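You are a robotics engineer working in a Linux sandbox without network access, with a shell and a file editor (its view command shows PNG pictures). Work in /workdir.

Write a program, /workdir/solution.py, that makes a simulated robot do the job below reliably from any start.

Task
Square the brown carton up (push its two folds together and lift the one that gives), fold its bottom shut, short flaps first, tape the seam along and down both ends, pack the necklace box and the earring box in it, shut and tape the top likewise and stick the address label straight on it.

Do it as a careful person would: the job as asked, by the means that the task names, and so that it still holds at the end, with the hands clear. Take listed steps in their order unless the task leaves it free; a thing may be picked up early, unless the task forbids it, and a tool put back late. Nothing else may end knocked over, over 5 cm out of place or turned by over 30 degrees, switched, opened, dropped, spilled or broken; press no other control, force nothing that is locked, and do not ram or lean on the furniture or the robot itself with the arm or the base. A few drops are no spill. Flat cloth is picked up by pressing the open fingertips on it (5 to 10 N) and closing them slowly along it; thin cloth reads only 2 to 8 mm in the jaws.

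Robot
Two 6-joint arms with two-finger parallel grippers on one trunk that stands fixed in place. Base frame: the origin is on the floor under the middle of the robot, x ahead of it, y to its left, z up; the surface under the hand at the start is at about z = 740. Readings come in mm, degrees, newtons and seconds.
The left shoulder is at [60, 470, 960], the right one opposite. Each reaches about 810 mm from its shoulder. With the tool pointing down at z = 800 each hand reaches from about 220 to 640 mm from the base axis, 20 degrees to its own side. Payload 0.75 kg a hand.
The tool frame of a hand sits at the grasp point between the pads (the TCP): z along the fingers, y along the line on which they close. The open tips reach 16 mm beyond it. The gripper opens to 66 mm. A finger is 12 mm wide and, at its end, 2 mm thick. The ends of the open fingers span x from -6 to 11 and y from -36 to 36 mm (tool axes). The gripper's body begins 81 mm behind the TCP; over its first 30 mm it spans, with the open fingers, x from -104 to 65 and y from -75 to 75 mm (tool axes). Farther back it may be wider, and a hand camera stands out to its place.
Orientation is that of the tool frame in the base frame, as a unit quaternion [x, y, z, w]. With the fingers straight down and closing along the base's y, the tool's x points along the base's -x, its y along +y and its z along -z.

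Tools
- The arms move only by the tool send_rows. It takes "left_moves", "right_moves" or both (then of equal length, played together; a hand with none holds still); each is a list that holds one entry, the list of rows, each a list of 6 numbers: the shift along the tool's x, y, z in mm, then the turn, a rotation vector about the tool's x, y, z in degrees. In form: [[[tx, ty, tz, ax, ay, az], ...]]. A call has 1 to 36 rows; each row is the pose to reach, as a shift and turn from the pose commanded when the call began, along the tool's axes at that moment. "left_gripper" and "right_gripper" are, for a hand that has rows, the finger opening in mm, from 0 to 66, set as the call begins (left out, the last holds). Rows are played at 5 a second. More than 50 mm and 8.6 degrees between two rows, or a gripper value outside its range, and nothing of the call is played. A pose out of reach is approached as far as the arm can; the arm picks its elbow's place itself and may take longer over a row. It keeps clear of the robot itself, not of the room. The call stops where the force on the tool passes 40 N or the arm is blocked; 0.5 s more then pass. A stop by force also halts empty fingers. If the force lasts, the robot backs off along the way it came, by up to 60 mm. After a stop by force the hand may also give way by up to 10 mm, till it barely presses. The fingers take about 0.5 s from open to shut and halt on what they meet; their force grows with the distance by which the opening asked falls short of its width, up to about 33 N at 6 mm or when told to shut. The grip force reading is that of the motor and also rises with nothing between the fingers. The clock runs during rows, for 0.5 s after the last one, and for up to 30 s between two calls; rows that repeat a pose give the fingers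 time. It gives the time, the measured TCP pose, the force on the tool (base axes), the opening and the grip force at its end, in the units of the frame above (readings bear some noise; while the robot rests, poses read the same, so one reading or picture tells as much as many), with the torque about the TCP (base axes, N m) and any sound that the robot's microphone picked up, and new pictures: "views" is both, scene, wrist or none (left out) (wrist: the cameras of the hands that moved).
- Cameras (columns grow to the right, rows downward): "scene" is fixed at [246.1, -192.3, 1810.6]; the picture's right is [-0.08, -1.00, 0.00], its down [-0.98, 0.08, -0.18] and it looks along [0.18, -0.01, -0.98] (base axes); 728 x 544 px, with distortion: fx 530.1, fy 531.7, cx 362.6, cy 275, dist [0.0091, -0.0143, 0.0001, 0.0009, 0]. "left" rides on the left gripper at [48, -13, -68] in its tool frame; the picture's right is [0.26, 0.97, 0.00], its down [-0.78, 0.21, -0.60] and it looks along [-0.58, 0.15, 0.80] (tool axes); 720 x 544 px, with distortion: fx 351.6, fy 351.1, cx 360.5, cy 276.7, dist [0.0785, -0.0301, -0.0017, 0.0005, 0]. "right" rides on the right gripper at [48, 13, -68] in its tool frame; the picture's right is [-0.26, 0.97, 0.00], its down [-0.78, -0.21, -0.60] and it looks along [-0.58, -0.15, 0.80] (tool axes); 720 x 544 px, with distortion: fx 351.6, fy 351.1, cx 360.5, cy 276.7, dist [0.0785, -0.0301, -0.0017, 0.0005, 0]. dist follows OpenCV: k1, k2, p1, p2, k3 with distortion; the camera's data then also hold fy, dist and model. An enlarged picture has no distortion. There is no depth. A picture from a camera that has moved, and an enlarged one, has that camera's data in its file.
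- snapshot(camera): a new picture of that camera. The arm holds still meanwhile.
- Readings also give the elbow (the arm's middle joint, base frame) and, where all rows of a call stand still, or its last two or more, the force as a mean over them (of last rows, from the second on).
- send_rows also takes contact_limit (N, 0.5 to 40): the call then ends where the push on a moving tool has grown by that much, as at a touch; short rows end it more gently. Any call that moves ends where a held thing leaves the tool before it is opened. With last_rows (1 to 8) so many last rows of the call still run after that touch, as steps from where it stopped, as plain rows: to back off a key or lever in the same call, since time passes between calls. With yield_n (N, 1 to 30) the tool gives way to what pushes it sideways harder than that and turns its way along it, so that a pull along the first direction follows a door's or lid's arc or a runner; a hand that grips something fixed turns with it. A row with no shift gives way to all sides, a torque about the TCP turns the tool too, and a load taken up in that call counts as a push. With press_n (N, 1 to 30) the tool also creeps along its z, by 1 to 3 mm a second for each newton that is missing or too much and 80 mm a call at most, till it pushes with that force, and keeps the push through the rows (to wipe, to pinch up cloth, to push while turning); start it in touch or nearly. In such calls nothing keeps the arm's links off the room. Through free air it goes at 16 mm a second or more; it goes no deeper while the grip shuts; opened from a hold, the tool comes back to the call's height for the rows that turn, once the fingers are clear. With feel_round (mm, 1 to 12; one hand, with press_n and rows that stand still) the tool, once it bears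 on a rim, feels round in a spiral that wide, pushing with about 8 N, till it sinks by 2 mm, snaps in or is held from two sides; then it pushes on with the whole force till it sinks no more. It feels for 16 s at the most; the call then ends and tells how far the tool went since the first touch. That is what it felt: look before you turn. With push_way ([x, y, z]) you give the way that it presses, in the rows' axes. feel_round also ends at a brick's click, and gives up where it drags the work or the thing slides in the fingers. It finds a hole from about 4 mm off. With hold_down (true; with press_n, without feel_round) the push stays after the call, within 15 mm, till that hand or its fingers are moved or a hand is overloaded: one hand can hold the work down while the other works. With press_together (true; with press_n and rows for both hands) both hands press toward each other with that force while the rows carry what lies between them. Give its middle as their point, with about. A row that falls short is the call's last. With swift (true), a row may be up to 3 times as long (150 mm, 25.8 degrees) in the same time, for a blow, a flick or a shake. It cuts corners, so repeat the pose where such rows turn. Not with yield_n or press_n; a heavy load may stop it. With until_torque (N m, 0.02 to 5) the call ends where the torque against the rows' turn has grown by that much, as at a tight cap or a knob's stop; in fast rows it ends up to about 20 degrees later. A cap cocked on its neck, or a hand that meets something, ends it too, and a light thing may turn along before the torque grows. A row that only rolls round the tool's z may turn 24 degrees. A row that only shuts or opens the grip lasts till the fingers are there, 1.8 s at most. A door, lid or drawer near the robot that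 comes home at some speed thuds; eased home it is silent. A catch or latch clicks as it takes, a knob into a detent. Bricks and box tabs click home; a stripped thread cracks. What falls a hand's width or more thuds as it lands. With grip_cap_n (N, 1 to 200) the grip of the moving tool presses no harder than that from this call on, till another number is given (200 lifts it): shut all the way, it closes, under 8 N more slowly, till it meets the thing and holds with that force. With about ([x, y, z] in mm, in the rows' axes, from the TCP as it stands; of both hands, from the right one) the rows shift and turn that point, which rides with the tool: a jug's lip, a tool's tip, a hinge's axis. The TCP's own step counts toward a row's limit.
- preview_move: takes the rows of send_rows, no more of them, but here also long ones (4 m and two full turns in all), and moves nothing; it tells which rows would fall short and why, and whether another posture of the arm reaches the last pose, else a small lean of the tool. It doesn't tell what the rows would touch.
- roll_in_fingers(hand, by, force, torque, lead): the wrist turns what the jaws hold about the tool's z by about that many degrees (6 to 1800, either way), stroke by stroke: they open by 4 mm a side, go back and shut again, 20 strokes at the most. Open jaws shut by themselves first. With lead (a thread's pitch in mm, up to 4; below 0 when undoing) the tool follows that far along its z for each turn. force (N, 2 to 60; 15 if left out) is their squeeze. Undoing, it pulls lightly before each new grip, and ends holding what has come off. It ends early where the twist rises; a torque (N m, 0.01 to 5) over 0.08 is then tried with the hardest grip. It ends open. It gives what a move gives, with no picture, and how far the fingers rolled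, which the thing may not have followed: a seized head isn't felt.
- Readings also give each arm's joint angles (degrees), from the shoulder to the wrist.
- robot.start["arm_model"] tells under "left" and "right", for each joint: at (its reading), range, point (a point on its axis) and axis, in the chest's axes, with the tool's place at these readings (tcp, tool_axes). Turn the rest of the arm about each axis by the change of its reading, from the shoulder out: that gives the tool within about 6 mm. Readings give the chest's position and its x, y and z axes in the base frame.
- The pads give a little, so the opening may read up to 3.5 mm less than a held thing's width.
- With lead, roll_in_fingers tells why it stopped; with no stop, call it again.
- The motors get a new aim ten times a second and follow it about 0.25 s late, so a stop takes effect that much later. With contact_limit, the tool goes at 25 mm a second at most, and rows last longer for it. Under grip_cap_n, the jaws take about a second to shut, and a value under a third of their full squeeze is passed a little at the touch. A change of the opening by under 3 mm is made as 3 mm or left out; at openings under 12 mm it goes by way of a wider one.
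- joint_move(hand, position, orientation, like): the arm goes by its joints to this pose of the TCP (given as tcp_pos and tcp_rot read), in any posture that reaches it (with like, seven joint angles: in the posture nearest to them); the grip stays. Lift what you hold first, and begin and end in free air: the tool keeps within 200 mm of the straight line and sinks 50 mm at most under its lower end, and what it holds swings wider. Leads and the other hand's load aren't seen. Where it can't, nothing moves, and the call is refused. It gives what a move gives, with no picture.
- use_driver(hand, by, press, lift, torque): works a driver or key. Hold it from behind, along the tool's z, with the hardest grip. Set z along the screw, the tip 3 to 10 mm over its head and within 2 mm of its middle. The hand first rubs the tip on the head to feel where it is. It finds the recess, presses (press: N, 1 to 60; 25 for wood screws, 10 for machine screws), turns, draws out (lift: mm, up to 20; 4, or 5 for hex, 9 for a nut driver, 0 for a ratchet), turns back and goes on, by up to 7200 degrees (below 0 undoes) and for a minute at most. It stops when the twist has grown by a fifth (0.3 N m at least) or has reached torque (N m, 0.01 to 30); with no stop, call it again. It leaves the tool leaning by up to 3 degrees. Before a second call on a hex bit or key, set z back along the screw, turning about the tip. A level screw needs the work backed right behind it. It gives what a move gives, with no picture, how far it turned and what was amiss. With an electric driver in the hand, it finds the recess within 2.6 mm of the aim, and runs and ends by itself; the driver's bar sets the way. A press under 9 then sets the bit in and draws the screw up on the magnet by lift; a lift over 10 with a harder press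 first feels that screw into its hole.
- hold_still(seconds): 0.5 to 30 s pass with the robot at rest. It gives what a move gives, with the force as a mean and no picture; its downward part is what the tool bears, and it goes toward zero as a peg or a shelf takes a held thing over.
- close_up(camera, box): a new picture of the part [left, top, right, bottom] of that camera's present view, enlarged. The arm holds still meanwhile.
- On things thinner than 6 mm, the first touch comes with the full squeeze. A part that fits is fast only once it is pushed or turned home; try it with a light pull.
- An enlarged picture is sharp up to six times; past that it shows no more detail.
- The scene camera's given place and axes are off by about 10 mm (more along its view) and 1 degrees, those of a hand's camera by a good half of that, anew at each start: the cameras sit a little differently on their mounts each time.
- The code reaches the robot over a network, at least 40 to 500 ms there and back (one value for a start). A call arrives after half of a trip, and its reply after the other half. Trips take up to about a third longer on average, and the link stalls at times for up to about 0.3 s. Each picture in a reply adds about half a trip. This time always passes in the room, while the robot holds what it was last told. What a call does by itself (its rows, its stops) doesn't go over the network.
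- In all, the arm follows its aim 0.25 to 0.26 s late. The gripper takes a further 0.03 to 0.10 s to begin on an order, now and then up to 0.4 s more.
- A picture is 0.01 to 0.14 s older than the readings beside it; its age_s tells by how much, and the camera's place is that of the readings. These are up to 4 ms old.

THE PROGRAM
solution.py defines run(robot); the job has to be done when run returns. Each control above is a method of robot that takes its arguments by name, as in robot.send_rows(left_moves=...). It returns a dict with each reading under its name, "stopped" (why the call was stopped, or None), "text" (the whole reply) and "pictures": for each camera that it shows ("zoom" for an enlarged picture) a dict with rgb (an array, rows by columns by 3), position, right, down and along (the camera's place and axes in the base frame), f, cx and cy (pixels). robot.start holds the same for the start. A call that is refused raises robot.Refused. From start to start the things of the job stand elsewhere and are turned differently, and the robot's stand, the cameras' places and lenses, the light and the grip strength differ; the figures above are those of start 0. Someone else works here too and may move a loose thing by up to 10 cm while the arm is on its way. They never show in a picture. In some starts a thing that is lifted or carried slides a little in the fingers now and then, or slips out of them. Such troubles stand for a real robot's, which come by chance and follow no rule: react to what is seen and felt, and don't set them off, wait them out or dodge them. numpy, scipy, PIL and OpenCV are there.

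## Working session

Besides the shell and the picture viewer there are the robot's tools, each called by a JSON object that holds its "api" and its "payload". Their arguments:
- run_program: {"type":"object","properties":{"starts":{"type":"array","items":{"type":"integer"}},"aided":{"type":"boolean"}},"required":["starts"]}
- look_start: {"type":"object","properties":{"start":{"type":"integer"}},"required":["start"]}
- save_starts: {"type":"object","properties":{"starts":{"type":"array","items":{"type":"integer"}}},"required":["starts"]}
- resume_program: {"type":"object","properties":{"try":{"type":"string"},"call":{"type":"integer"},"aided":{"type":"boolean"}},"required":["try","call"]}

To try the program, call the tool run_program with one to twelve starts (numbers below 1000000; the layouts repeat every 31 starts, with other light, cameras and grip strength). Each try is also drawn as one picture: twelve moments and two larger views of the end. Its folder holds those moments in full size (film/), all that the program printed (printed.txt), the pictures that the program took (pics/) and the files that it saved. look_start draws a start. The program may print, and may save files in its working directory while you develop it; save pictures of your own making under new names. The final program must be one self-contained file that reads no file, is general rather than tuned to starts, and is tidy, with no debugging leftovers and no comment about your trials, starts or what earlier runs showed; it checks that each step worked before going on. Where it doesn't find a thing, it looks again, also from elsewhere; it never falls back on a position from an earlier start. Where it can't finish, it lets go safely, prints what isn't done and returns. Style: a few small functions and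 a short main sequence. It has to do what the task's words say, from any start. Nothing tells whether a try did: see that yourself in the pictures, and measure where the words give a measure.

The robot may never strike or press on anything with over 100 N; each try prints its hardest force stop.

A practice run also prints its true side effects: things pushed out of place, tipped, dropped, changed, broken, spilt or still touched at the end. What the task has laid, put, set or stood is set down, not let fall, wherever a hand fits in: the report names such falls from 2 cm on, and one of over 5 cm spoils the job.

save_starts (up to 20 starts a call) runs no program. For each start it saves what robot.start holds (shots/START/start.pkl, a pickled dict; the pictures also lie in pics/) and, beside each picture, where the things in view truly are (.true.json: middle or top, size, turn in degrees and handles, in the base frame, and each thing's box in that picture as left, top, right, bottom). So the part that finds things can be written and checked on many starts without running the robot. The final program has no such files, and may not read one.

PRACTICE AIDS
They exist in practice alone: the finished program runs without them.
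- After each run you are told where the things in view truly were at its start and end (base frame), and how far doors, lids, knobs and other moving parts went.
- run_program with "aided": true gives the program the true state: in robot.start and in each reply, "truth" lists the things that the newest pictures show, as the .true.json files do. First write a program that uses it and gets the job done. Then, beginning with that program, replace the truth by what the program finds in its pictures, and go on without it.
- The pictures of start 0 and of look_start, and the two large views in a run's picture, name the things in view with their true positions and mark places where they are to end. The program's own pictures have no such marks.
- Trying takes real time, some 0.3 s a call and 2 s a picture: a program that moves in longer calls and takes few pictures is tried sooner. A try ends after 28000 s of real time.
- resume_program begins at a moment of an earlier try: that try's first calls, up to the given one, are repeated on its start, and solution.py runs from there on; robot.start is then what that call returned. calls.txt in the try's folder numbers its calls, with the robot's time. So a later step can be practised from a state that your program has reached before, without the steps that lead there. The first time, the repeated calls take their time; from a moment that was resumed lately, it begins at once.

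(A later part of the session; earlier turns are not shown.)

{"api": "run_program", "payload": {"starts": [116,1018,117,118,119,120,121,122,123,93,94,95]}}

```text
start 116: the program ran to its end; ended at 1723 s after 859 calls; force stops 0; side effects: none; picture: runs/113_start116/film.png
truly, at the start (base frame, mm): brown carton middle [507.0, -187.0, 742.0], turned -67.0 degrees; necklace box middle [412.0, 1.0, 755.0], turned -97.0 degrees; brown carton inside top [466.0, -204.0, 818.0], turned -67.0 degrees; earring box middle [360.0, 125.0, 757.0], turned 144.0 degrees; address label middle [542.0, 64.0, 815.0], turned -92.0 degrees; brown carton left bottom flap middle [417.0, -192.0, 748.0], turned to 0.0 degrees (shut 90.0, open 0.0); brown carton front bottom flap middle [425.0, -221.0, 742.0], turned to 0.0 degrees (shut 90.0, open 0.0); brown carton left wall middle [495.0, -159.0, 748.0], turned to 2.0 degrees (shut 90.0, open 0.0); brown carton back bottom flap middle [483.0, -359.0, 751.0], turned to 0.0 degrees (shut 90.0, open 0.0); brown carton back wall middle [565.0, -325.0, 751.0], turned to 178.0 degrees (shut 90.0, open 0.0); brown carton right bottom flap middle [498.0, -386.0, 744.0], turned to -0.0 degrees (shut 90.0, open 0.0); brown carton left top flap middle [574.0, -126.0, 748.0], turned to 0.0 degrees (shut 90.0, open 0.0); brown carton front top flap middle [589.0, -153.0, 742.0], turned to 0.0 degrees (shut 90.0, open 0.0); brown carton right wall middle [576.0, -353.0, 744.0], turned to 2.0 degrees (shut 90.0, open 0.0); brown carton back top flap middle [647.0, -291.0, 751.0], turned to 0.0 degrees (shut 90.0, open 0.0); brown carton right top flap middle [655.0, -320.0, 744.0], turned to -0.0 degrees (shut 90.0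, open 0.0)
truly, at the end (base frame, mm): brown carton middle [469.0, 21.0, 792.0], turned -49.0 degrees; address label middle [436.0, -6.0, 845.0], turned -137.0 degrees
truly, parts that move: brown carton left bottom flap turns from 90 (shut) to 0 (open) degrees: 0 at the start, 0 to 158.4 on the way, 89.7 at the end; brown carton front bottom flap turns from 90 (shut) to 0 (open) degrees: 0 at the start, -2.2 to 90.5 on the way, 90 at the end; brown carton left wall turns from 90 (shut) to 0 (open) degrees: 2 at the start, 2 to 135 on the way, 87.7 at the end; brown carton back bottom flap turns from 90 (shut) to 0 (open) degrees: 0 at the start, -4.7 to 90.5 on the way, 90 at the end; brown carton back wall turns from 90 (shut) to 0 (open) degrees: 178 at the start, 45 to 178 on the way, 92.3 at the end; brown carton right bottom flap turns from 90 (shut) to 0 (open) degrees: -0 at the start, -0 to 161.4 on the way, 89.7 at the end; brown carton left top flap turns from 90 (shut) to 0 (open) degrees: 0 at the start, 0 to 159.2 on the way, 96.6 at the end; brown carton front top flap turns from 90 (shut) to 0 (open) degrees: 0 at the start, -40.4 to 90.5 on the way, 90.5 at the end
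The carton is packed, taped and labelled.

start 1018: the program ran to its end; ended at 1839 s after 888 calls; force stops 0; side effects: none; picture: runs/113_start1018/film.png
truly, at the start (base frame, mm): brown carton middle [424.0, -93.0, 742.0], turned -71.0 degrees; necklace box middle [471.0, 117.0, 755.0], turned -5.0 degrees; brown carton inside top [382.0, -108.0, 818.0], turned -71.0 degrees; earring box middle [377.0, 137.0, 757.0], turned -53.0 degrees; address label middle [573.0, 122.0, 815.0], turned -76.0 degrees; brown carton left bottom flap middle [334.0, -93.0, 748.0], turned to 0.0 degrees (shut 90.0, open 0.0); brown carton front bottom flap middle [340.0, -123.0, 742.0], turned to 0.0 degrees (shut 90.0, open 0.0); brown carton left wall middle [414.0, -65.0, 748.0], turned to 2.0 degrees (shut 90.0, open 0.0); brown carton back bottom flap middle [389.0, -264.0, 751.0], turned to 0.0 degrees (shut 90.0, open 0.0); brown carton back wall middle [473.0, -235.0, 751.0], turned to 178.0 degrees (shut 90.0, open 0.0); brown carton right bottom flap middle [403.0, -291.0, 744.0], turned to -0.0 degrees (shut 90.0, open 0.0); brown carton left top flap middle [495.0, -37.0, 748.0], turned to 0.0 degrees (shut 90.0, open 0.0); brown carton right wall middle [483.0, -264.0, 744.0], turned to 2.0 degrees (shut 90.0, open 0.0); brown carton front top flap middle [508.0, -64.0, 742.0], turned to 0.0 degrees (shut 90.0, open 0.0); brown carton back top flap middle [557.0, -206.0, 751.0], turned to 0.0 degrees (shut 90.0, open 0.0); brown carton right top flap middle [563.0, -236.0, 744.0], turned to -0.0 degrees (shut 90.0, open 0.0)
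truly, at the end (base frame, mm): brown carton middle [469.0, -13.0, 792.0], turned -56.0 degrees; address label middle [436.0, -35.0, 845.0], turned -148.0 degrees
truly, parts that move: brown carton left bottom flap turns from 90 (shut) to 0 (open) degrees: 0 at the start, 0 to 161.2 on the way, 89.7 at the end; brown carton front bottom flap turns from 90 (shut) to 0 (open) degrees: 0 at the start, -2.2 to 90.6 on the way, 90 at the end; brown carton left wall turns from 90 (shut) to 0 (open) degrees: 2 at the start, 2 to 135 on the way, 88.4 at the end; brown carton back bottom flap turns from 90 (shut) to 0 (open) degrees: 0 at the start, -3.5 to 90.5 on the way, 90 at the end; brown carton back wall turns from 90 (shut) to 0 (open) degrees: 178 at the start, 45 to 178 on the way, 91.6 at the end; brown carton right bottom flap turns from 90 (shut) to 0 (open) degrees: -0 at the start, -0 to 160.3 on the way, 89.7 at the end; brown carton left top flap turns from 90 (shut) to 0 (open) degrees: 0 at the start, 0 to 159.7 on the way, 91.9 at the end; brown carton right wall turns from 90 (shut) to 0 (open) degrees: 2 at the start, 2 to 135 on the way, 88.4 at the end
The carton is packed, taped and labelled.

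start 117: the program ran to its end; ended at 1520 s after 761 calls; force stops 0; side effects: none; picture: runs/113_start117/film.png
truly, at the start (base frame, mm): brown carton middle [406.0, -10.0, 742.0], turned -68.0 degrees; necklace box middle [398.0, 215.0, 755.0], turned 90.0 degrees; brown carton inside top [365.0, -26.0, 818.0], turned -68.0 degrees; earring box middle [417.0, 301.0, 757.0], turned -179.0 degrees; address label middle [543.0, 224.0, 815.0], turned -76.0 degrees; duster middle [386.0, 502.0, 760.0], its own corners [[372.0, 521.0, 741.0], [335.0, 430.0, 746.0], [440.0, 440.0, 741.0], [442.0, 612.0, 741.0]], 18% lying open; brown carton left bottom flap middle [316.0, -13.0, 748.0], turned to 0.0 degrees (shut 90.0, open 0.0); brown carton front bottom flap middle [324.0, -43.0, 742.0], turned to 0.0 degrees (shut 90.0, open 0.0); label feeder middle [580.0, 233.0, 777.0], turned -76.0 degrees; brown carton left wall middle [395.0, 18.0, 748.0], turned to 2.0 degrees (shut 90.0, open 0.0); brown carton back bottom flap middle [379.0, -182.0, 751.0], turned to 0.0 degrees (shut 90.0, open 0.0); brown carton back wall middle [462.0, -149.0, 751.0], turned to 178.0 degrees (shut 90.0, open 0.0); brown carton left top flap middle [474.0, 49.0, 748.0], turned to 0.0 degrees (shut 90.0, open 0.0); brown carton front top flap middle [489.0, 23.0, 742.0], turned to 0.0 degrees (shut 90.0, open 0.0); brown carton back top flap middle [544.0, -117.0, 751.0], turned to 0.0 degrees (shut 90.0, open 0.0); silver dip jar middle [435.0, 650.0, 770.0], turned -90.0 degrees
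truly, at the end (base frame, mm): brown carton middle [463.0, 23.0, 792.0], turned -50.0 degrees; address label middle [433.0, -1.0, 845.0], turned -140.0 degrees
truly, parts that move: brown carton left bottom flap turns from 90 (shut) to 0 (open) degrees: 0 at the start, 0 to 159.1 on the way, 89.7 at the end; brown carton front bottom flap turns from 90 (shut) to 0 (open) degrees: 0 at the start, -2.2 to 90.6 on the way, 90 at the end; brown carton left wall turns from 90 (shut) to 0 (open) degrees: 2 at the start, 2 to 135 on the way, 88.2 at the end; brown carton back bottom flap turns from 90 (shut) to 0 (open) degrees: 0 at the start, -3.4 to 90.6 on the way, 90 at the end; brown carton back wall turns from 90 (shut) to 0 (open) degrees: 178 at the start, 45 to 178 on the way, 91.8 at the end; brown carton left top flap turns from 90 (shut) to 0 (open) degrees: 0 at the start, 0 to 156.8 on the way, 95.1 at the end; brown carton front top flap turns from 90 (shut) to 0 (open) degrees: 0 at the start, -35.8 to 90.5 on the way, 90.4 at the end; brown carton back top flap turns from 90 (shut) to 0 (open) degrees: 0 at the start, -41.4 to 90.4 on the way, 90.3 at the end
The carton is packed, taped and labelled.

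start 118: the program ran to its end; ended at 1841 s after 821 calls; force stops 0; side effects: none; picture: runs/113_start118/film.png
truly, at the start (base frame, mm): brown carton middle [367.0, -68.0, 742.0], turned -68.0 degrees; necklace box middle [388.0, 177.0, 755.0], turned -49.0 degrees; brown carton inside top [326.0, -85.0, 818.0], turned -68.0 degrees; earring box middle [312.0, 322.0, 757.0], turned 32.0 degrees; address label middle [551.0, 130.0, 815.0], turned -102.0 degrees; brown carton left wall middle [356.0, -40.0, 748.0], turned to 2.0 degrees (shut 90.0, open 0.0); brown carton left bottom flap middle [277.0, -72.0, 748.0], turned to 0.0 degrees (shut 90.0, open 0.0); brown carton front bottom flap middle [285.0, -101.0, 742.0], turned to 0.0 degrees (shut 90.0, open 0.0); brown carton left top flap middle [435.0, -8.0, 748.0], turned to 0.0 degrees (shut 90.0, open 0.0); brown carton front top flap middle [450.0, -34.0, 742.0], turned to 0.0 degrees (shut 90.0, open 0.0); brown carton back wall middle [424.0, -207.0, 751.0], turned to 178.0 degrees (shut 90.0, open 0.0); brown carton back bottom flap middle [342.0, -240.0, 751.0], turned to 0.0 degrees (shut 90.0, open 0.0); brown carton back top flap middle [506.0, -173.0, 751.0], turned to 0.0 degrees (shut 90.0, open 0.0); label feeder middle [588.0, 122.0, 777.0], turned -102.0 degrees; red tape gun middle [470.0, -389.0, 769.0], turned -2.0 degrees; duster middle [385.0, 502.0, 760.0], its own corners [[372.0, 521.0, 741.0], [334.0, 430.0, 746.0], [440.0, 441.0, 741.0], [441.0, 612.0, 741.0]], 18% lying open
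truly, at the end (base frame, mm): brown carton middle [464.0, 19.0, 792.0], turned -52.0 degrees; address label middle [431.0, -3.0, 845.0], turned -144.0 degrees
truly, parts that move: brown carton left wall turns from 90 (shut) to 0 (open) degrees: 2 at the start, 2 to 135 on the way, 88 at the end; brown carton left bottom flap turns from 90 (shut) to 0 (open) degrees: 0 at the start, 0 to 162 on the way, 89.7 at the end; brown carton front bottom flap turns from 90 (shut) to 0 (open) degrees: 0 at the start, -2.7 to 90.6 on the way, 90 at the end; brown carton left top flap turns from 90 (shut) to 0 (open) degrees: 0 at the start, 0 to 144 on the way, 90 at the end; brown carton front top flap turns from 90 (shut) to 0 (open) degrees: 0 at the start, -39.4 to 90.3 on the way, 90.3 at the end; brown carton back wall turns from 90 (shut) to 0 (open) degrees: 178 at the start, 45 to 178 on the way, 92 at the end; brown carton back bottom flap turns from 90 (shut) to 0 (open) degrees: 0 at the start, -4.1 to 90.6 on the way, 90 at the end; brown carton back top flap turns from 90 (shut) to 0 (open) degrees: 0 at the start, -38.1 to 90.3 on the way, 90.2 at the end
The carton is packed, taped and labelled.

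start 119: the program ran to its end; ended at 1742 s after 829 calls; force stops 0; side effects: none; picture: runs/113_start119/film.png
truly, at the start (base frame, mm): brown carton middle [424.0, -93.0, 742.0], turned -71.0 degrees; necklace box middle [471.0, 117.0, 755.0], turned -5.0 degrees; brown carton inside top [382.0, -108.0, 818.0], turned -71.0 degrees; earring box middle [377.0, 137.0, 757.0], turned -53.0 degrees; address label middle [573.0, 122.0, 815.0], turned -76.0 degrees; brown carton left bottom flap middle [334.0, -93.0, 748.0], turned to 0.0 degrees (shut 90.0, open 0.0); brown carton front bottom flap middle [340.0, -123.0, 742.0], turned to 0.0 degrees (shut 90.0, open 0.0); brown carton back bottom flap middle [389.0, -264.0, 751.0], turned to 0.0 degrees (shut 90.0, open 0.0); brown carton left wall middle [414.0, -65.0, 748.0], turned to 2.0 degrees (shut 90.0, open 0.0); brown carton back wall middle [473.0, -235.0, 751.0], turned to 178.0 degrees (shut 90.0, open 0.0); duster middle [436.0, 402.0, 760.0], its own corners [[422.0, 421.0, 741.0], [385.0, 330.0, 746.0], [490.0, 340.0, 741.0], [492.0, 512.0, 741.0]], 18% lying open; label feeder middle [609.0, 131.0, 777.0], turned -76.0 degrees; brown carton left top flap middle [495.0, -37.0, 748.0], turned to 0.0 degrees (shut 90.0, open 0.0); brown carton front top flap middle [508.0, -64.0, 742.0], turned to 0.0 degrees (shut 90.0, open 0.0); brown carton back top flap middle [557.0, -206.0, 751.0], turned to 0.0 degrees (shut 90.0, open 0.0); wax pot middle [325.0, 555.0, 765.0], turned -90.0 degrees
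truly, at the end (base frame, mm): brown carton middle [447.0, -21.0, 792.0], turned -51.0 degrees; address label middle [418.0, -46.0, 845.0], turned -139.0 degrees
truly, parts that move: brown carton left bottom flap turns from 90 (shut) to 0 (open) degrees: 0 at the start, 0 to 159.6 on the way, 89.7 at the end; brown carton front bottom flap turns from 90 (shut) to 0 (open) degrees: 0 at the start, -2.5 to 90.5 on the way, 90 at the end; brown carton back bottom flap turns from 90 (shut) to 0 (open) degrees: 0 at the start, -4.3 to 90.5 on the way, 90 at the end; brown carton left wall turns from 90 (shut) to 0 (open) degrees: 2 at the start, 2 to 135 on the way, 87.9 at the end; brown carton back wall turns from 90 (shut) to 0 (open) degrees: 178 at the start, 45 to 178 on the way, 92.1 at the end; brown carton left top flap turns from 90 (shut) to 0 (open) degrees: 0 at the start, 0 to 144.1 on the way, 90 at the end; brown carton front top flap turns from 90 (shut) to 0 (open) degrees: 0 at the start, -41.5 to 90.3 on the way, 90.3 at the end; brown carton back top flap turns from 90 (shut) to 0 (open) degrees: 0 at the start, -35.4 to 90.3 on the way, 90.2 at the end
The carton is packed, taped and labelled.

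start 120: the program ran to its end; ended at 1623 s after 823 calls; force stops 0; side effects: none; picture: runs/113_start120/film.png
truly, at the start (base frame, mm): brown carton middle [416.0, -67.0, 742.0], turned -83.0 degrees; necklace box middle [344.0, 121.0, 755.0], turned 130.0 degrees; brown carton inside top [372.0, -73.0, 818.0], turned -83.0 degrees; earring box middle [309.0, 247.0, 757.0], turned 113.0 degrees; address label middle [514.0, 252.0, 815.0], turned -120.0 degrees; brown carton front bottom flap middle [328.0, -79.0, 742.0], turned to 0.0 degrees (shut 90.0, open 0.0); brown carton left bottom flap middle [328.0, -48.0, 748.0], turned to 0.0 degrees (shut 90.0, open 0.0); brown carton back bottom flap middle [348.0, -227.0, 751.0], turned to 0.0 degrees (shut 90.0, open 0.0); brown carton left wall middle [412.0, -37.0, 748.0], turned to 2.0 degrees (shut 90.0, open 0.0); brown carton back wall middle [436.0, -216.0, 751.0], turned to 178.0 degrees (shut 90.0, open 0.0); brown carton left top flap middle [497.0, -26.0, 748.0], turned to 0.0 degrees (shut 90.0, open 0.0); brown carton front top flap middle [504.0, -56.0, 742.0], turned to 0.0 degrees (shut 90.0, open 0.0); brown carton back top flap middle [524.0, -204.0, 751.0], turned to 0.0 degrees (shut 90.0, open 0.0); label feeder middle [547.0, 233.0, 777.0], turned -120.0 degrees; carton leaflet middle [697.0, -99.0, 873.0], turned -81.0 degrees; red tape gun middle [484.0, -429.0, 769.0], turned 7.0 degrees
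truly, at the end (base frame, mm): brown carton middle [468.0, 16.0, 792.0], turned -50.0 degrees; address label middle [436.0, -11.0, 846.0], turned -139.0 degrees
truly, parts that move: brown carton front bottom flap turns from 90 (shut) to 0 (open) degrees: 0 at the start, -2.3 to 90.4 on the way, 90 at the end; brown carton left bottom flap turns from 90 (shut) to 0 (open) degrees: 0 at the start, 0 to 160.4 on the way, 89.7 at the end; brown carton back bottom flap turns from 90 (shut) to 0 (open) degrees: 0 at the start, -4.1 to 90.6 on the way, 90 at the end; brown carton left wall turns from 90 (shut) to 0 (open) degrees: 2 at the start, 2 to 135 on the way, 88.2 at the end; brown carton back wall turns from 90 (shut) to 0 (open) degrees: 178 at the start, 45 to 178 on the way, 91.8 at the end; brown carton left top flap turns from 90 (shut) to 0 (open) degrees: 0 at the start, 0 to 144.1 on the way, 90 at the end; brown carton front top flap turns from 90 (shut) to 0 (open) degrees: 0 at the start, -37 to 90.3 on the way, 90.3 at the end; brown carton back top flap turns from 90 (shut) to 0 (open) degrees: 0 at the start, -39.1 to 90.3 on the way, 90.2 at the end
Trying again: the necklace box has moved.
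The carton is packed, taped and labelled.

start 121: the program ran to its end; ended at 1865 s after 817 calls; force stops 0; side effects: none; picture: runs/113_start121/film.png
truly, at the start (base frame, mm): brown carton middle [405.0, -78.0, 742.0], turned -81.0 degrees; necklace box middle [316.0, 142.0, 755.0], turned 155.0 degrees; brown carton inside top [361.0, -85.0, 818.0], turned -81.0 degrees; earring box middle [445.0, 137.0, 757.0], turned -52.0 degrees; address label middle [586.0, 148.0, 815.0], turned -69.0 degrees; brown carton back bottom flap middle [340.0, -240.0, 751.0], turned to 0.0 degrees (shut 90.0, open 0.0); brown carton front bottom flap middle [317.0, -91.0, 742.0], turned to 0.0 degrees (shut 90.0, open 0.0); brown carton left bottom flap middle [317.0, -61.0, 748.0], turned to 0.0 degrees (shut 90.0, open 0.0); brown carton back wall middle [428.0, -226.0, 751.0], turned to 178.0 degrees (shut 90.0, open 0.0); brown carton left wall middle [401.0, -48.0, 748.0], turned to 2.0 degrees (shut 90.0, open 0.0); label feeder middle [621.0, 161.0, 777.0], turned -69.0 degrees; brown carton left top flap middle [485.0, -35.0, 748.0], turned to 0.0 degrees (shut 90.0, open 0.0); brown carton back top flap middle [516.0, -213.0, 751.0], turned to 0.0 degrees (shut 90.0, open 0.0); brown carton front top flap middle [493.0, -64.0, 742.0], turned to 0.0 degrees (shut 90.0, open 0.0); duster middle [386.0, 452.0, 760.0], its own corners [[372.0, 471.0, 741.0], [335.0, 380.0, 746.0], [440.0, 390.0, 741.0], [442.0, 562.0, 741.0]], 18% lying open; red tape gun middle [457.0, -449.0, 769.0], turned 7.0 degrees
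truly, at the end (base frame, mm): brown carton middle [461.0, 10.0, 792.0], turned -51.0 degrees; address label middle [430.0, -15.0, 845.0], turned -141.0 degrees
truly, parts that move: brown carton back bottom flap turns from 90 (shut) to 0 (open) degrees: 0 at the start, -3.7 to 90.6 on the way, 90 at the end; brown carton front bottom flap turns from 90 (shut) to 0 (open) degrees: 0 at the start, -2.2 to 90.6 on the way, 90 at the end; brown carton left bottom flap turns from 90 (shut) to 0 (open) degrees: 0 at the start, 0 to 159.1 on the way, 89.7 at the end; brown carton back wall turns from 90 (shut) to 0 (open) degrees: 178 at the start, 45 to 178 on the way, 91.9 at the end; brown carton left wall turns from 90 (shut) to 0 (open) degrees: 2 at the start, 2 to 135 on the way, 88.1 at the end; brown carton left top flap turns from 90 (shut) to 0 (open) degrees: 0 at the start, 0 to 159.9 on the way, 92.5 at the end; brown carton back top flap turns from 90 (shut) to 0 (open) degrees: 0 at the start, -39.5 to 90.4 on the way, 90.3 at the end; brown carton front top flap turns from 90 (shut) to 0 (open) degrees: 0 at the start, -38 to 90.4 on the way, 90.4 at the end
The carton is packed, taped and labelled.

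start 122: the program ran to its end; ended at 1703 s after 812 calls; force stops 0; side effects: none; picture: runs/113_start122/film.png
truly, at the start (base frame, mm): brown carton middle [471.0, -64.0, 742.0], turned -99.0 degrees; necklace box middle [466.0, 141.0, 755.0], turned -157.0 degrees; brown carton inside top [427.0, -57.0, 818.0], turned -99.0 degrees; earring box middle [449.0, 306.0, 757.0], turned -95.0 degrees; address label middle [591.0, 161.0, 815.0], turned -63.0 degrees; brown carton front bottom flap middle [383.0, -50.0, 742.0], turned to 0.0 degrees (shut 90.0, open 0.0); brown carton left bottom flap middle [392.0, -21.0, 748.0], turned to 0.0 degrees (shut 90.0, open 0.0); brown carton back bottom flap middle [359.0, -198.0, 751.0], turned to 0.0 degrees (shut 90.0, open 0.0); brown carton left wall middle [476.0, -35.0, 748.0], turned to 2.0 degrees (shut 90.0, open 0.0); brown carton back wall middle [447.0, -212.0, 751.0], turned to 178.0 degrees (shut 90.0, open 0.0); label feeder middle [625.0, 178.0, 777.0], turned -63.0 degrees; duster middle [436.0, 502.0, 760.0], its own corners [[422.0, 521.0, 741.0], [385.0, 430.0, 746.0], [490.0, 440.0, 741.0], [492.0, 612.0, 741.0]], 18% lying open; brown carton left top flap middle [559.0, -48.0, 748.0], turned to 0.0 degrees (shut 90.0, open 0.0); brown carton front top flap middle [558.0, -79.0, 742.0], turned to 0.0 degrees (shut 90.0, open 0.0); brown carton back top flap middle [534.0, -227.0, 751.0], turned to 0.0 degrees (shut 90.0, open 0.0); silver dip jar middle [485.0, 650.0, 770.0], turned -90.0 degrees
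truly, at the end (base frame, mm): brown carton middle [454.0, 23.0, 792.0], turned -49.0 degrees; address label middle [422.0, -5.0, 845.0], turned -140.0 degrees
truly, parts that move: brown carton front bottom flap turns from 90 (shut) to 0 (open) degrees: 0 at the start, -2.2 to 90.8 on the way, 90 at the end; brown carton left bottom flap turns from 90 (shut) to 0 (open) degrees: 0 at the start, 0 to 160.6 on the way, 89.7 at the end; brown carton back bottom flap turns from 90 (shut) to 0 (open) degrees: 0 at the start, -4.2 to 91 on the way, 90 at the end; brown carton left wall turns from 90 (shut) to 0 (open) degrees: 2 at the start, 2 to 135 on the way, 89.3 at the end; brown carton back wall turns from 90 (shut) to 0 (open) degrees: 178 at the start, 45 to 178 on the way, 90.7 at the end; brown carton left top flap turns from 90 (shut) to 0 (open) degrees: 0 at the start, 0 to 143.9 on the way, 92.5 at the end; brown carton front top flap turns from 90 (shut) to 0 (open) degrees: 0 at the start, -37.6 to 90.6 on the way, 90.5 at the end; brown carton back top flap turns from 90 (shut) to 0 (open) degrees: 0 at the start, -41.1 to 90.6 on the way, 90.5 at the end
The carton is packed, taped and labelled.

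start 123: the program ran to its end; ended at 1822 s after 776 calls; force stops 0; side effects: none; picture: runs/113_start123/film.png
truly, at the start (base frame, mm): brown carton middle [423.0, -121.0, 742.0], turned -80.0 degrees; necklace box middle [436.0, 101.0, 755.0], turned 70.0 degrees; brown carton inside top [379.0, -129.0, 818.0], turned -80.0 degrees; earring box middle [419.0, 248.0, 757.0], turned 75.0 degrees; address label middle [538.0, 160.0, 815.0], turned -90.0 degrees; brown carton left bottom flap middle [334.0, -107.0, 748.0], turned to 0.0 degrees (shut 90.0, open 0.0); brown carton front bottom flap middle [336.0, -137.0, 742.0], turned to 0.0 degrees (shut 90.0, open 0.0); brown carton left wall middle [418.0, -92.0, 748.0], turned to 2.0 degrees (shut 90.0, open 0.0); brown carton left top flap middle [501.0, -76.0, 748.0], turned to 0.0 degrees (shut 90.0, open 0.0); brown carton back bottom flap middle [362.0, -285.0, 751.0], turned to 0.0 degrees (shut 90.0, open 0.0); brown carton front top flap middle [510.0, -105.0, 742.0], turned to 0.0 degrees (shut 90.0, open 0.0); brown carton back wall middle [450.0, -269.0, 751.0], turned to 178.0 degrees (shut 90.0, open 0.0); brown carton back top flap middle [537.0, -253.0, 751.0], turned to 0.0 degrees (shut 90.0, open 0.0); label feeder middle [576.0, 160.0, 777.0], turned -90.0 degrees; duster middle [386.0, 452.0, 760.0], its own corners [[372.0, 471.0, 741.0], [335.0, 380.0, 746.0], [440.0, 390.0, 741.0], [442.0, 562.0, 741.0]], 18% lying open
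truly, at the end (base frame, mm): brown carton middle [473.0, 11.0, 792.0], turned -52.0 degrees; address label middle [445.0, -14.0, 845.0], turned -142.0 degrees
truly, parts that move: brown carton left bottom flap turns from 90 (shut) to 0 (open) degrees: 0 at the start, 0 to 158.8 on the way, 89.7 at the end; brown carton front bottom flap turns from 90 (shut) to 0 (open) degrees: 0 at the start, -2.3 to 90.5 on the way, 90 at the end; brown carton left wall turns from 90 (shut) to 0 (open) degrees: 2 at the start, 2 to 135 on the way, 87.7 at the end; brown carton left top flap turns from 90 (shut) to 0 (open) degrees: 0 at the start, 0 to 159.9 on the way, 97.3 at the end; brown carton back bottom flap turns from 90 (shut) to 0 (open) degrees: 0 at the start, -3.3 to 90.5 on the way, 90 at the end; brown carton front top flap turns from 90 (shut) to 0 (open) degrees: 0 at the start, -38.5 to 90.5 on the way, 90.4 at the end; brown carton back wall turns from 90 (shut) to 0 (open) degrees: 178 at the start, 45 to 178 on the way, 92.3 at the end; brown carton back top flap turns from 90 (shut) to 0 (open) degrees: 0 at the start, -37.4 to 90.4 on the way, 90.3 at the end
The carton is packed, taped and labelled.

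start 93: the program ran to its end; ended at 1796 s after 857 calls; force stops 0; side effects: none; picture: runs/113_start93/film.png
truly, at the start (base frame, mm): brown carton middle [374.0, -156.0, 742.0], turned -81.0 degrees; necklace box middle [393.0, 24.0, 755.0], turned 120.0 degrees; brown carton inside top [330.0, -163.0, 818.0], turned -81.0 degrees; earring box middle [369.0, 173.0, 757.0], turned 145.0 degrees; address label middle [564.0, 72.0, 815.0], turned -60.0 degrees; brown carton back top flap middle [485.0, -290.0, 751.0], turned to 0.0 degrees (shut 90.0, open 0.0); brown carton back wall middle [398.0, -304.0, 751.0], turned to 178.0 degrees (shut 90.0, open 0.0); label feeder middle [597.0, 91.0, 777.0], turned -60.0 degrees; red tape gun middle [435.0, -491.0, 769.0], turned -8.0 degrees; brown carton back bottom flap middle [310.0, -318.0, 751.0], turned to 0.0 degrees (shut 90.0, open 0.0); duster middle [386.0, 402.0, 760.0], its own corners [[372.0, 421.0, 741.0], [335.0, 330.0, 746.0], [440.0, 340.0, 741.0], [442.0, 512.0, 741.0]], 18% lying open; brown carton left top flap middle [453.0, -113.0, 748.0], turned to 0.0 degrees (shut 90.0, open 0.0); brown carton front top flap middle [461.0, -142.0, 742.0], turned to 0.0 degrees (shut 90.0, open 0.0); brown carton left wall middle [369.0, -126.0, 748.0], turned to 2.0 degrees (shut 90.0, open 0.0); brown carton left bottom flap middle [285.0, -140.0, 748.0], turned to 0.0 degrees (shut 90.0, open 0.0); brown carton front bottom flap middle [286.0, -170.0, 742.0], turned to 0.0 degrees (shut 90.0, open 0.0)
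truly, at the end (base frame, mm): brown carton middle [460.0, -87.0, 792.0], turned -55.0 degrees; address label middle [429.0, -111.0, 845.0], turned -145.0 degrees; brown carton back top flap middle [369.0, -158.0, 843.0], turned to 90.2 degrees (shut 90.0, open 0.0); brown carton right top flap middle [438.0, -190.0, 839.0], turned to 90.0 degrees (shut 90.0, open 0.0)
truly, parts that move: brown carton back top flap turns from 90 (shut) to 0 (open) degrees: 0 at the start, -39 to 90.4 on the way, 90.2 at the end; brown carton back wall turns from 90 (shut) to 0 (open) degrees: 178 at the start, 45 to 178 on the way, 92.1 at the end; brown carton back bottom flap turns from 90 (shut) to 0 (open) degrees: 0 at the start, -3.2 to 90.5 on the way, 90 at the end; brown carton left top flap turns from 90 (shut) to 0 (open) degrees: 0 at the start, 0 to 143.9 on the way, 90 at the end; brown carton front top flap turns from 90 (shut) to 0 (open) degrees: 0 at the start, -38.4 to 90.3 on the way, 90.3 at the end; brown carton left wall turns from 90 (shut) to 0 (open) degrees: 2 at the start, 2 to 135 on the way, 87.9 at the end; brown carton left bottom flap turns from 90 (shut) to 0 (open) degrees: 0 at the start, 0 to 156.4 on the way, 89.7 at the end; brown carton front bottom flap turns from 90 (shut) to 0 (open) degrees: 0 at the start, -2.4 to 90.5 on the way, 90 at the end
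The carton is packed, taped and labelled.

start 94: the program ran to its end; ended at 1879 s after 825 calls; force stops 0; side effects: none; picture: runs/113_start94/film.png
truly, at the start (base frame, mm): brown carton middle [491.0, -74.0, 742.0], turned -79.0 degrees; necklace box middle [311.0, 116.0, 755.0], turned -21.0 degrees; brown carton inside top [447.0, -83.0, 818.0], turned -79.0 degrees; earring box middle [447.0, 111.0, 757.0], turned 6.0 degrees; address label middle [578.0, 132.0, 815.0], turned -65.0 degrees; brown carton back bottom flap middle [433.0, -238.0, 751.0], turned to 0.0 degrees (shut 90.0, open 0.0); brown carton back wall middle [520.0, -221.0, 751.0], turned to 178.0 degrees (shut 90.0, open 0.0); brown carton front bottom flap middle [404.0, -91.0, 742.0], turned to 0.0 degrees (shut 90.0, open 0.0); brown carton left bottom flap middle [402.0, -61.0, 748.0], turned to 0.0 degrees (shut 90.0, open 0.0); brown carton left wall middle [485.0, -44.0, 748.0], turned to 2.0 degrees (shut 90.0, open 0.0); red tape gun middle [435.0, -432.0, 769.0], turned 17.0 degrees; brown carton back top flap middle [607.0, -204.0, 751.0], turned to 0.0 degrees (shut 90.0, open 0.0); brown carton front top flap middle [578.0, -57.0, 742.0], turned to 0.0 degrees (shut 90.0, open 0.0); brown carton left top flap middle [568.0, -28.0, 748.0], turned to 0.0 degrees (shut 90.0, open 0.0); carton leaflet middle [766.0, -242.0, 873.0], turned -88.0 degrees; label feeder middle [612.0, 148.0, 777.0], turned -65.0 degrees
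truly, at the end (base frame, mm): brown carton middle [464.0, 15.0, 792.0], turned -50.0 degrees; address label middle [431.0, -12.0, 845.0], turned -141.0 degrees
truly, parts that move: brown carton back bottom flap turns from 90 (shut) to 0 (open) degrees: 0 at the start, -3.2 to 90.5 on the way, 90 at the end; brown carton back wall turns from 90 (shut) to 0 (open) degrees: 178 at the start, 45 to 178 on the way, 92.3 at the end; brown carton front bottom flap turns from 90 (shut) to 0 (open) degrees: 0 at the start, -2.1 to 90.4 on the way, 90 at the end; brown carton left bottom flap turns from 90 (shut) to 0 (open) degrees: 0 at the start, 0 to 159.4 on the way, 89.7 at the end; brown carton left wall turns from 90 (shut) to 0 (open) degrees: 2 at the start, 2 to 135 on the way, 87.7 at the end; brown carton back top flap turns from 90 (shut) to 0 (open) degrees: 0 at the start, -37.8 to 90.4 on the way, 90.2 at the end; brown carton front top flap turns from 90 (shut) to 0 (open) degrees: 0 at the start, -37.2 to 90.5 on the way, 90.5 at the end; brown carton left top flap turns from 90 (shut) to 0 (open) degrees: 0 at the start, 0 to 161.5 on the way, 98.3 at the end
The carton is packed, taped and labelled.

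start 95: the program ran to its end; ended at 1687 s after 807 calls; force stops 0; side effects: none; picture: runs/113_start95/film.png
truly, at the start (base frame, mm): brown carton middle [422.0, -101.0, 742.0], turned -68.0 degrees; necklace box middle [459.0, 116.0, 755.0], turned -53.0 degrees; brown carton inside top [380.0, -117.0, 818.0], turned -68.0 degrees; earring box middle [323.0, 170.0, 757.0], turned 135.0 degrees; address label middle [605.0, 146.0, 815.0], turned -63.0 degrees; brown carton back bottom flap middle [394.0, -273.0, 751.0], turned to 0.0 degrees (shut 90.0, open 0.0); brown carton front bottom flap middle [339.0, -134.0, 742.0], turned to 0.0 degrees (shut 90.0, open 0.0); brown carton left bottom flap middle [331.0, -104.0, 748.0], turned to 0.0 degrees (shut 90.0, open 0.0); brown carton back wall middle [476.0, -241.0, 751.0], turned to 178.0 degrees (shut 90.0, open 0.0); brown carton left wall middle [410.0, -73.0, 748.0], turned to 2.0 degrees (shut 90.0, open 0.0); brown carton back top flap middle [559.0, -208.0, 751.0], turned to 0.0 degrees (shut 90.0, open 0.0); brown carton front top flap middle [504.0, -69.0, 742.0], turned to 0.0 degrees (shut 90.0, open 0.0); brown carton left top flap middle [489.0, -42.0, 748.0], turned to 0.0 degrees (shut 90.0, open 0.0); carton leaflet middle [772.0, -199.0, 873.0], turned -86.0 degrees; red tape gun middle [534.0, -522.0, 769.0], turned 7.0 degrees
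truly, at the end (base frame, mm): brown carton middle [461.0, 26.0, 792.0], turned -53.0 degrees; address label middle [426.0, -4.0, 845.0], turned -142.0 degrees
truly, parts that move: brown carton back bottom flap turns from 90 (shut) to 0 (open) degrees: 0 at the start, -4.2 to 90.6 on the way, 90 at the end; brown carton front bottom flap turns from 90 (shut) to 0 (open) degrees: 0 at the start, -2.2 to 90.5 on the way, 90 at the end; brown carton left bottom flap turns from 90 (shut) to 0 (open) degrees: 0 at the start, 0 to 161.9 on the way, 89.7 at the end; brown carton back wall turns from 90 (shut) to 0 (open) degrees: 178 at the start, 45 to 178 on the way, 92.6 at the end; brown carton left wall turns from 90 (shut) to 0 (open) degrees: 2 at the start, 2 to 135 on the way, 87.4 at the end; brown carton back top flap turns from 90 (shut) to 0 (open) degrees: 0 at the start, -40.1 to 90.5 on the way, 90.3 at the end; brown carton front top flap turns from 90 (shut) to 0 (open) degrees: 0 at the start, -36.5 to 90.4 on the way, 90.3 at the end; brown carton left top flap turns from 90 (shut) to 0 (open) degrees: 0 at the start, 0 to 144 on the way, 90.2 at the end
The carton is packed, taped and labelled.
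```

```bash
cd /workdir && cmp solution.py sol_113.py && echo same && wc solution.py && python3 dev/sheet.py 113 s1 116 1018 117 118 119 120; python3 dev/sheet.py 113 s2 121 122 123 93 94 95; ls -la pics/s1.png pics/s2.png; cat dev/sheet.py
```

```text
same
  2588  15039 117535 solution.py
-rw-r--r-- 1 agent agent 2933482 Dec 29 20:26 pics/s1.png
-rw-r--r-- 1 agent agent 2887985 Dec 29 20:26 pics/s2.png
import sys,glob,cv2,json,numpy as np
def pics(d): return sorted(glob.glob(d+'/pics/*.png'),key=lambda f:(int(f.split('/')[-1].split('_')[0]),f))
kind=lambda f:f.split('_')[-1][:-4]
def cell(f,crop=None,size=(200,190),gain=1.25):
    im=cv2.imread(f); h,w=im.shape[:2]
    if crop: im=im[int(h*crop[1]):int(h*crop[3]),int(w*crop[0]):int(w*crop[2])]
    return cv2.convertScaleAbs(cv2.resize(im,size,interpolation=cv2.INTER_AREA),alpha=gain)
def scene_crop(f,c=(410,-60,850),r=190):
    j=json.load(open(f[:-4]+'.json')); im=cv2.imread(f); d=np.array(c)-j['position']; z=d@j['along']
    u,v,s=j['cx']+j['f']*(d@j['right'])/z,j['cy']+j['f']*(d@j['down'])/z,j['f']*r/z
    return cv2.convertScaleAbs(cv2.resize(cv2.getRectSubPix(im,(int(2*s),int(2*s)),(u,v)),(190,190)),alpha=1.2)
def row(d):
    P=pics(d); K=[kind(f) for f in P]
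    checks=[i for i in range(len(P)-4) if K[i:i+5]==['scene','left','right','right','left']]
    ref=np.array(json.load(open([f for f,k in zip(P,K) if k=='scene'][0][:-4]+'.json'))['position']); high=lambda f:np.linalg.norm(np.array(json.load(open(f[:-4]+'.json'))['position'])-ref)<5
    z=lambda i:json.load(open(P[i+3][:-4]+'.json'))['position'][2]
    bottom=[i for i in checks if z(i)>z(checks[0])-30][-1]; top=checks[-1]
    best=None
    for i in range(bottom,top):
        if K[i]=='zoom' and high(P[i]):
            hsv=cv2.cvtColor(cv2.imread(P[i]),cv2.COLOR_BGR2HSV); h,w=hsv.shape[:2]; hsv=hsv[h//4:-h//4,w//4:-w//4]
            teal=((abs(hsv[...,0]-90.)<15)&(hsv[...,1]>70)).mean(); pink=((hsv[...,0]>150)&(hsv[...,1]>35)&(hsv[...,2]>70)).mean()
            if best is None or min(teal,pink)>best[0]: best=(min(teal,pink),i)
    last=[f for f,k in zip(P,K) if k=='zoom' and high(f)][-2]
    c=(.2,.05,.8,.7)
    ims=[scene_crop(P[bottom],(400,-90,920)),cell(P[bottom+3],c),cell(P[bottom+4],c),cell(P[best[1]]),scene_crop(P[top],(400,-40,845)),cell(P[top+3],c),cell(P[top+4],c),cell(last)]
    out=np.hstack(ims); cv2.putText(out,d.split('start')[-1],(4,18),0,.7,(0,255,255),2); return out
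run=sys.argv[1]; ds=[f'/workdir/runs/{run}_start{s}' for s in sys.argv[3:]]
cv2.imwrite(f'/workdir/pics/{sys.argv[2]}.png',np.vstack([row(d) for d in ds]))
```

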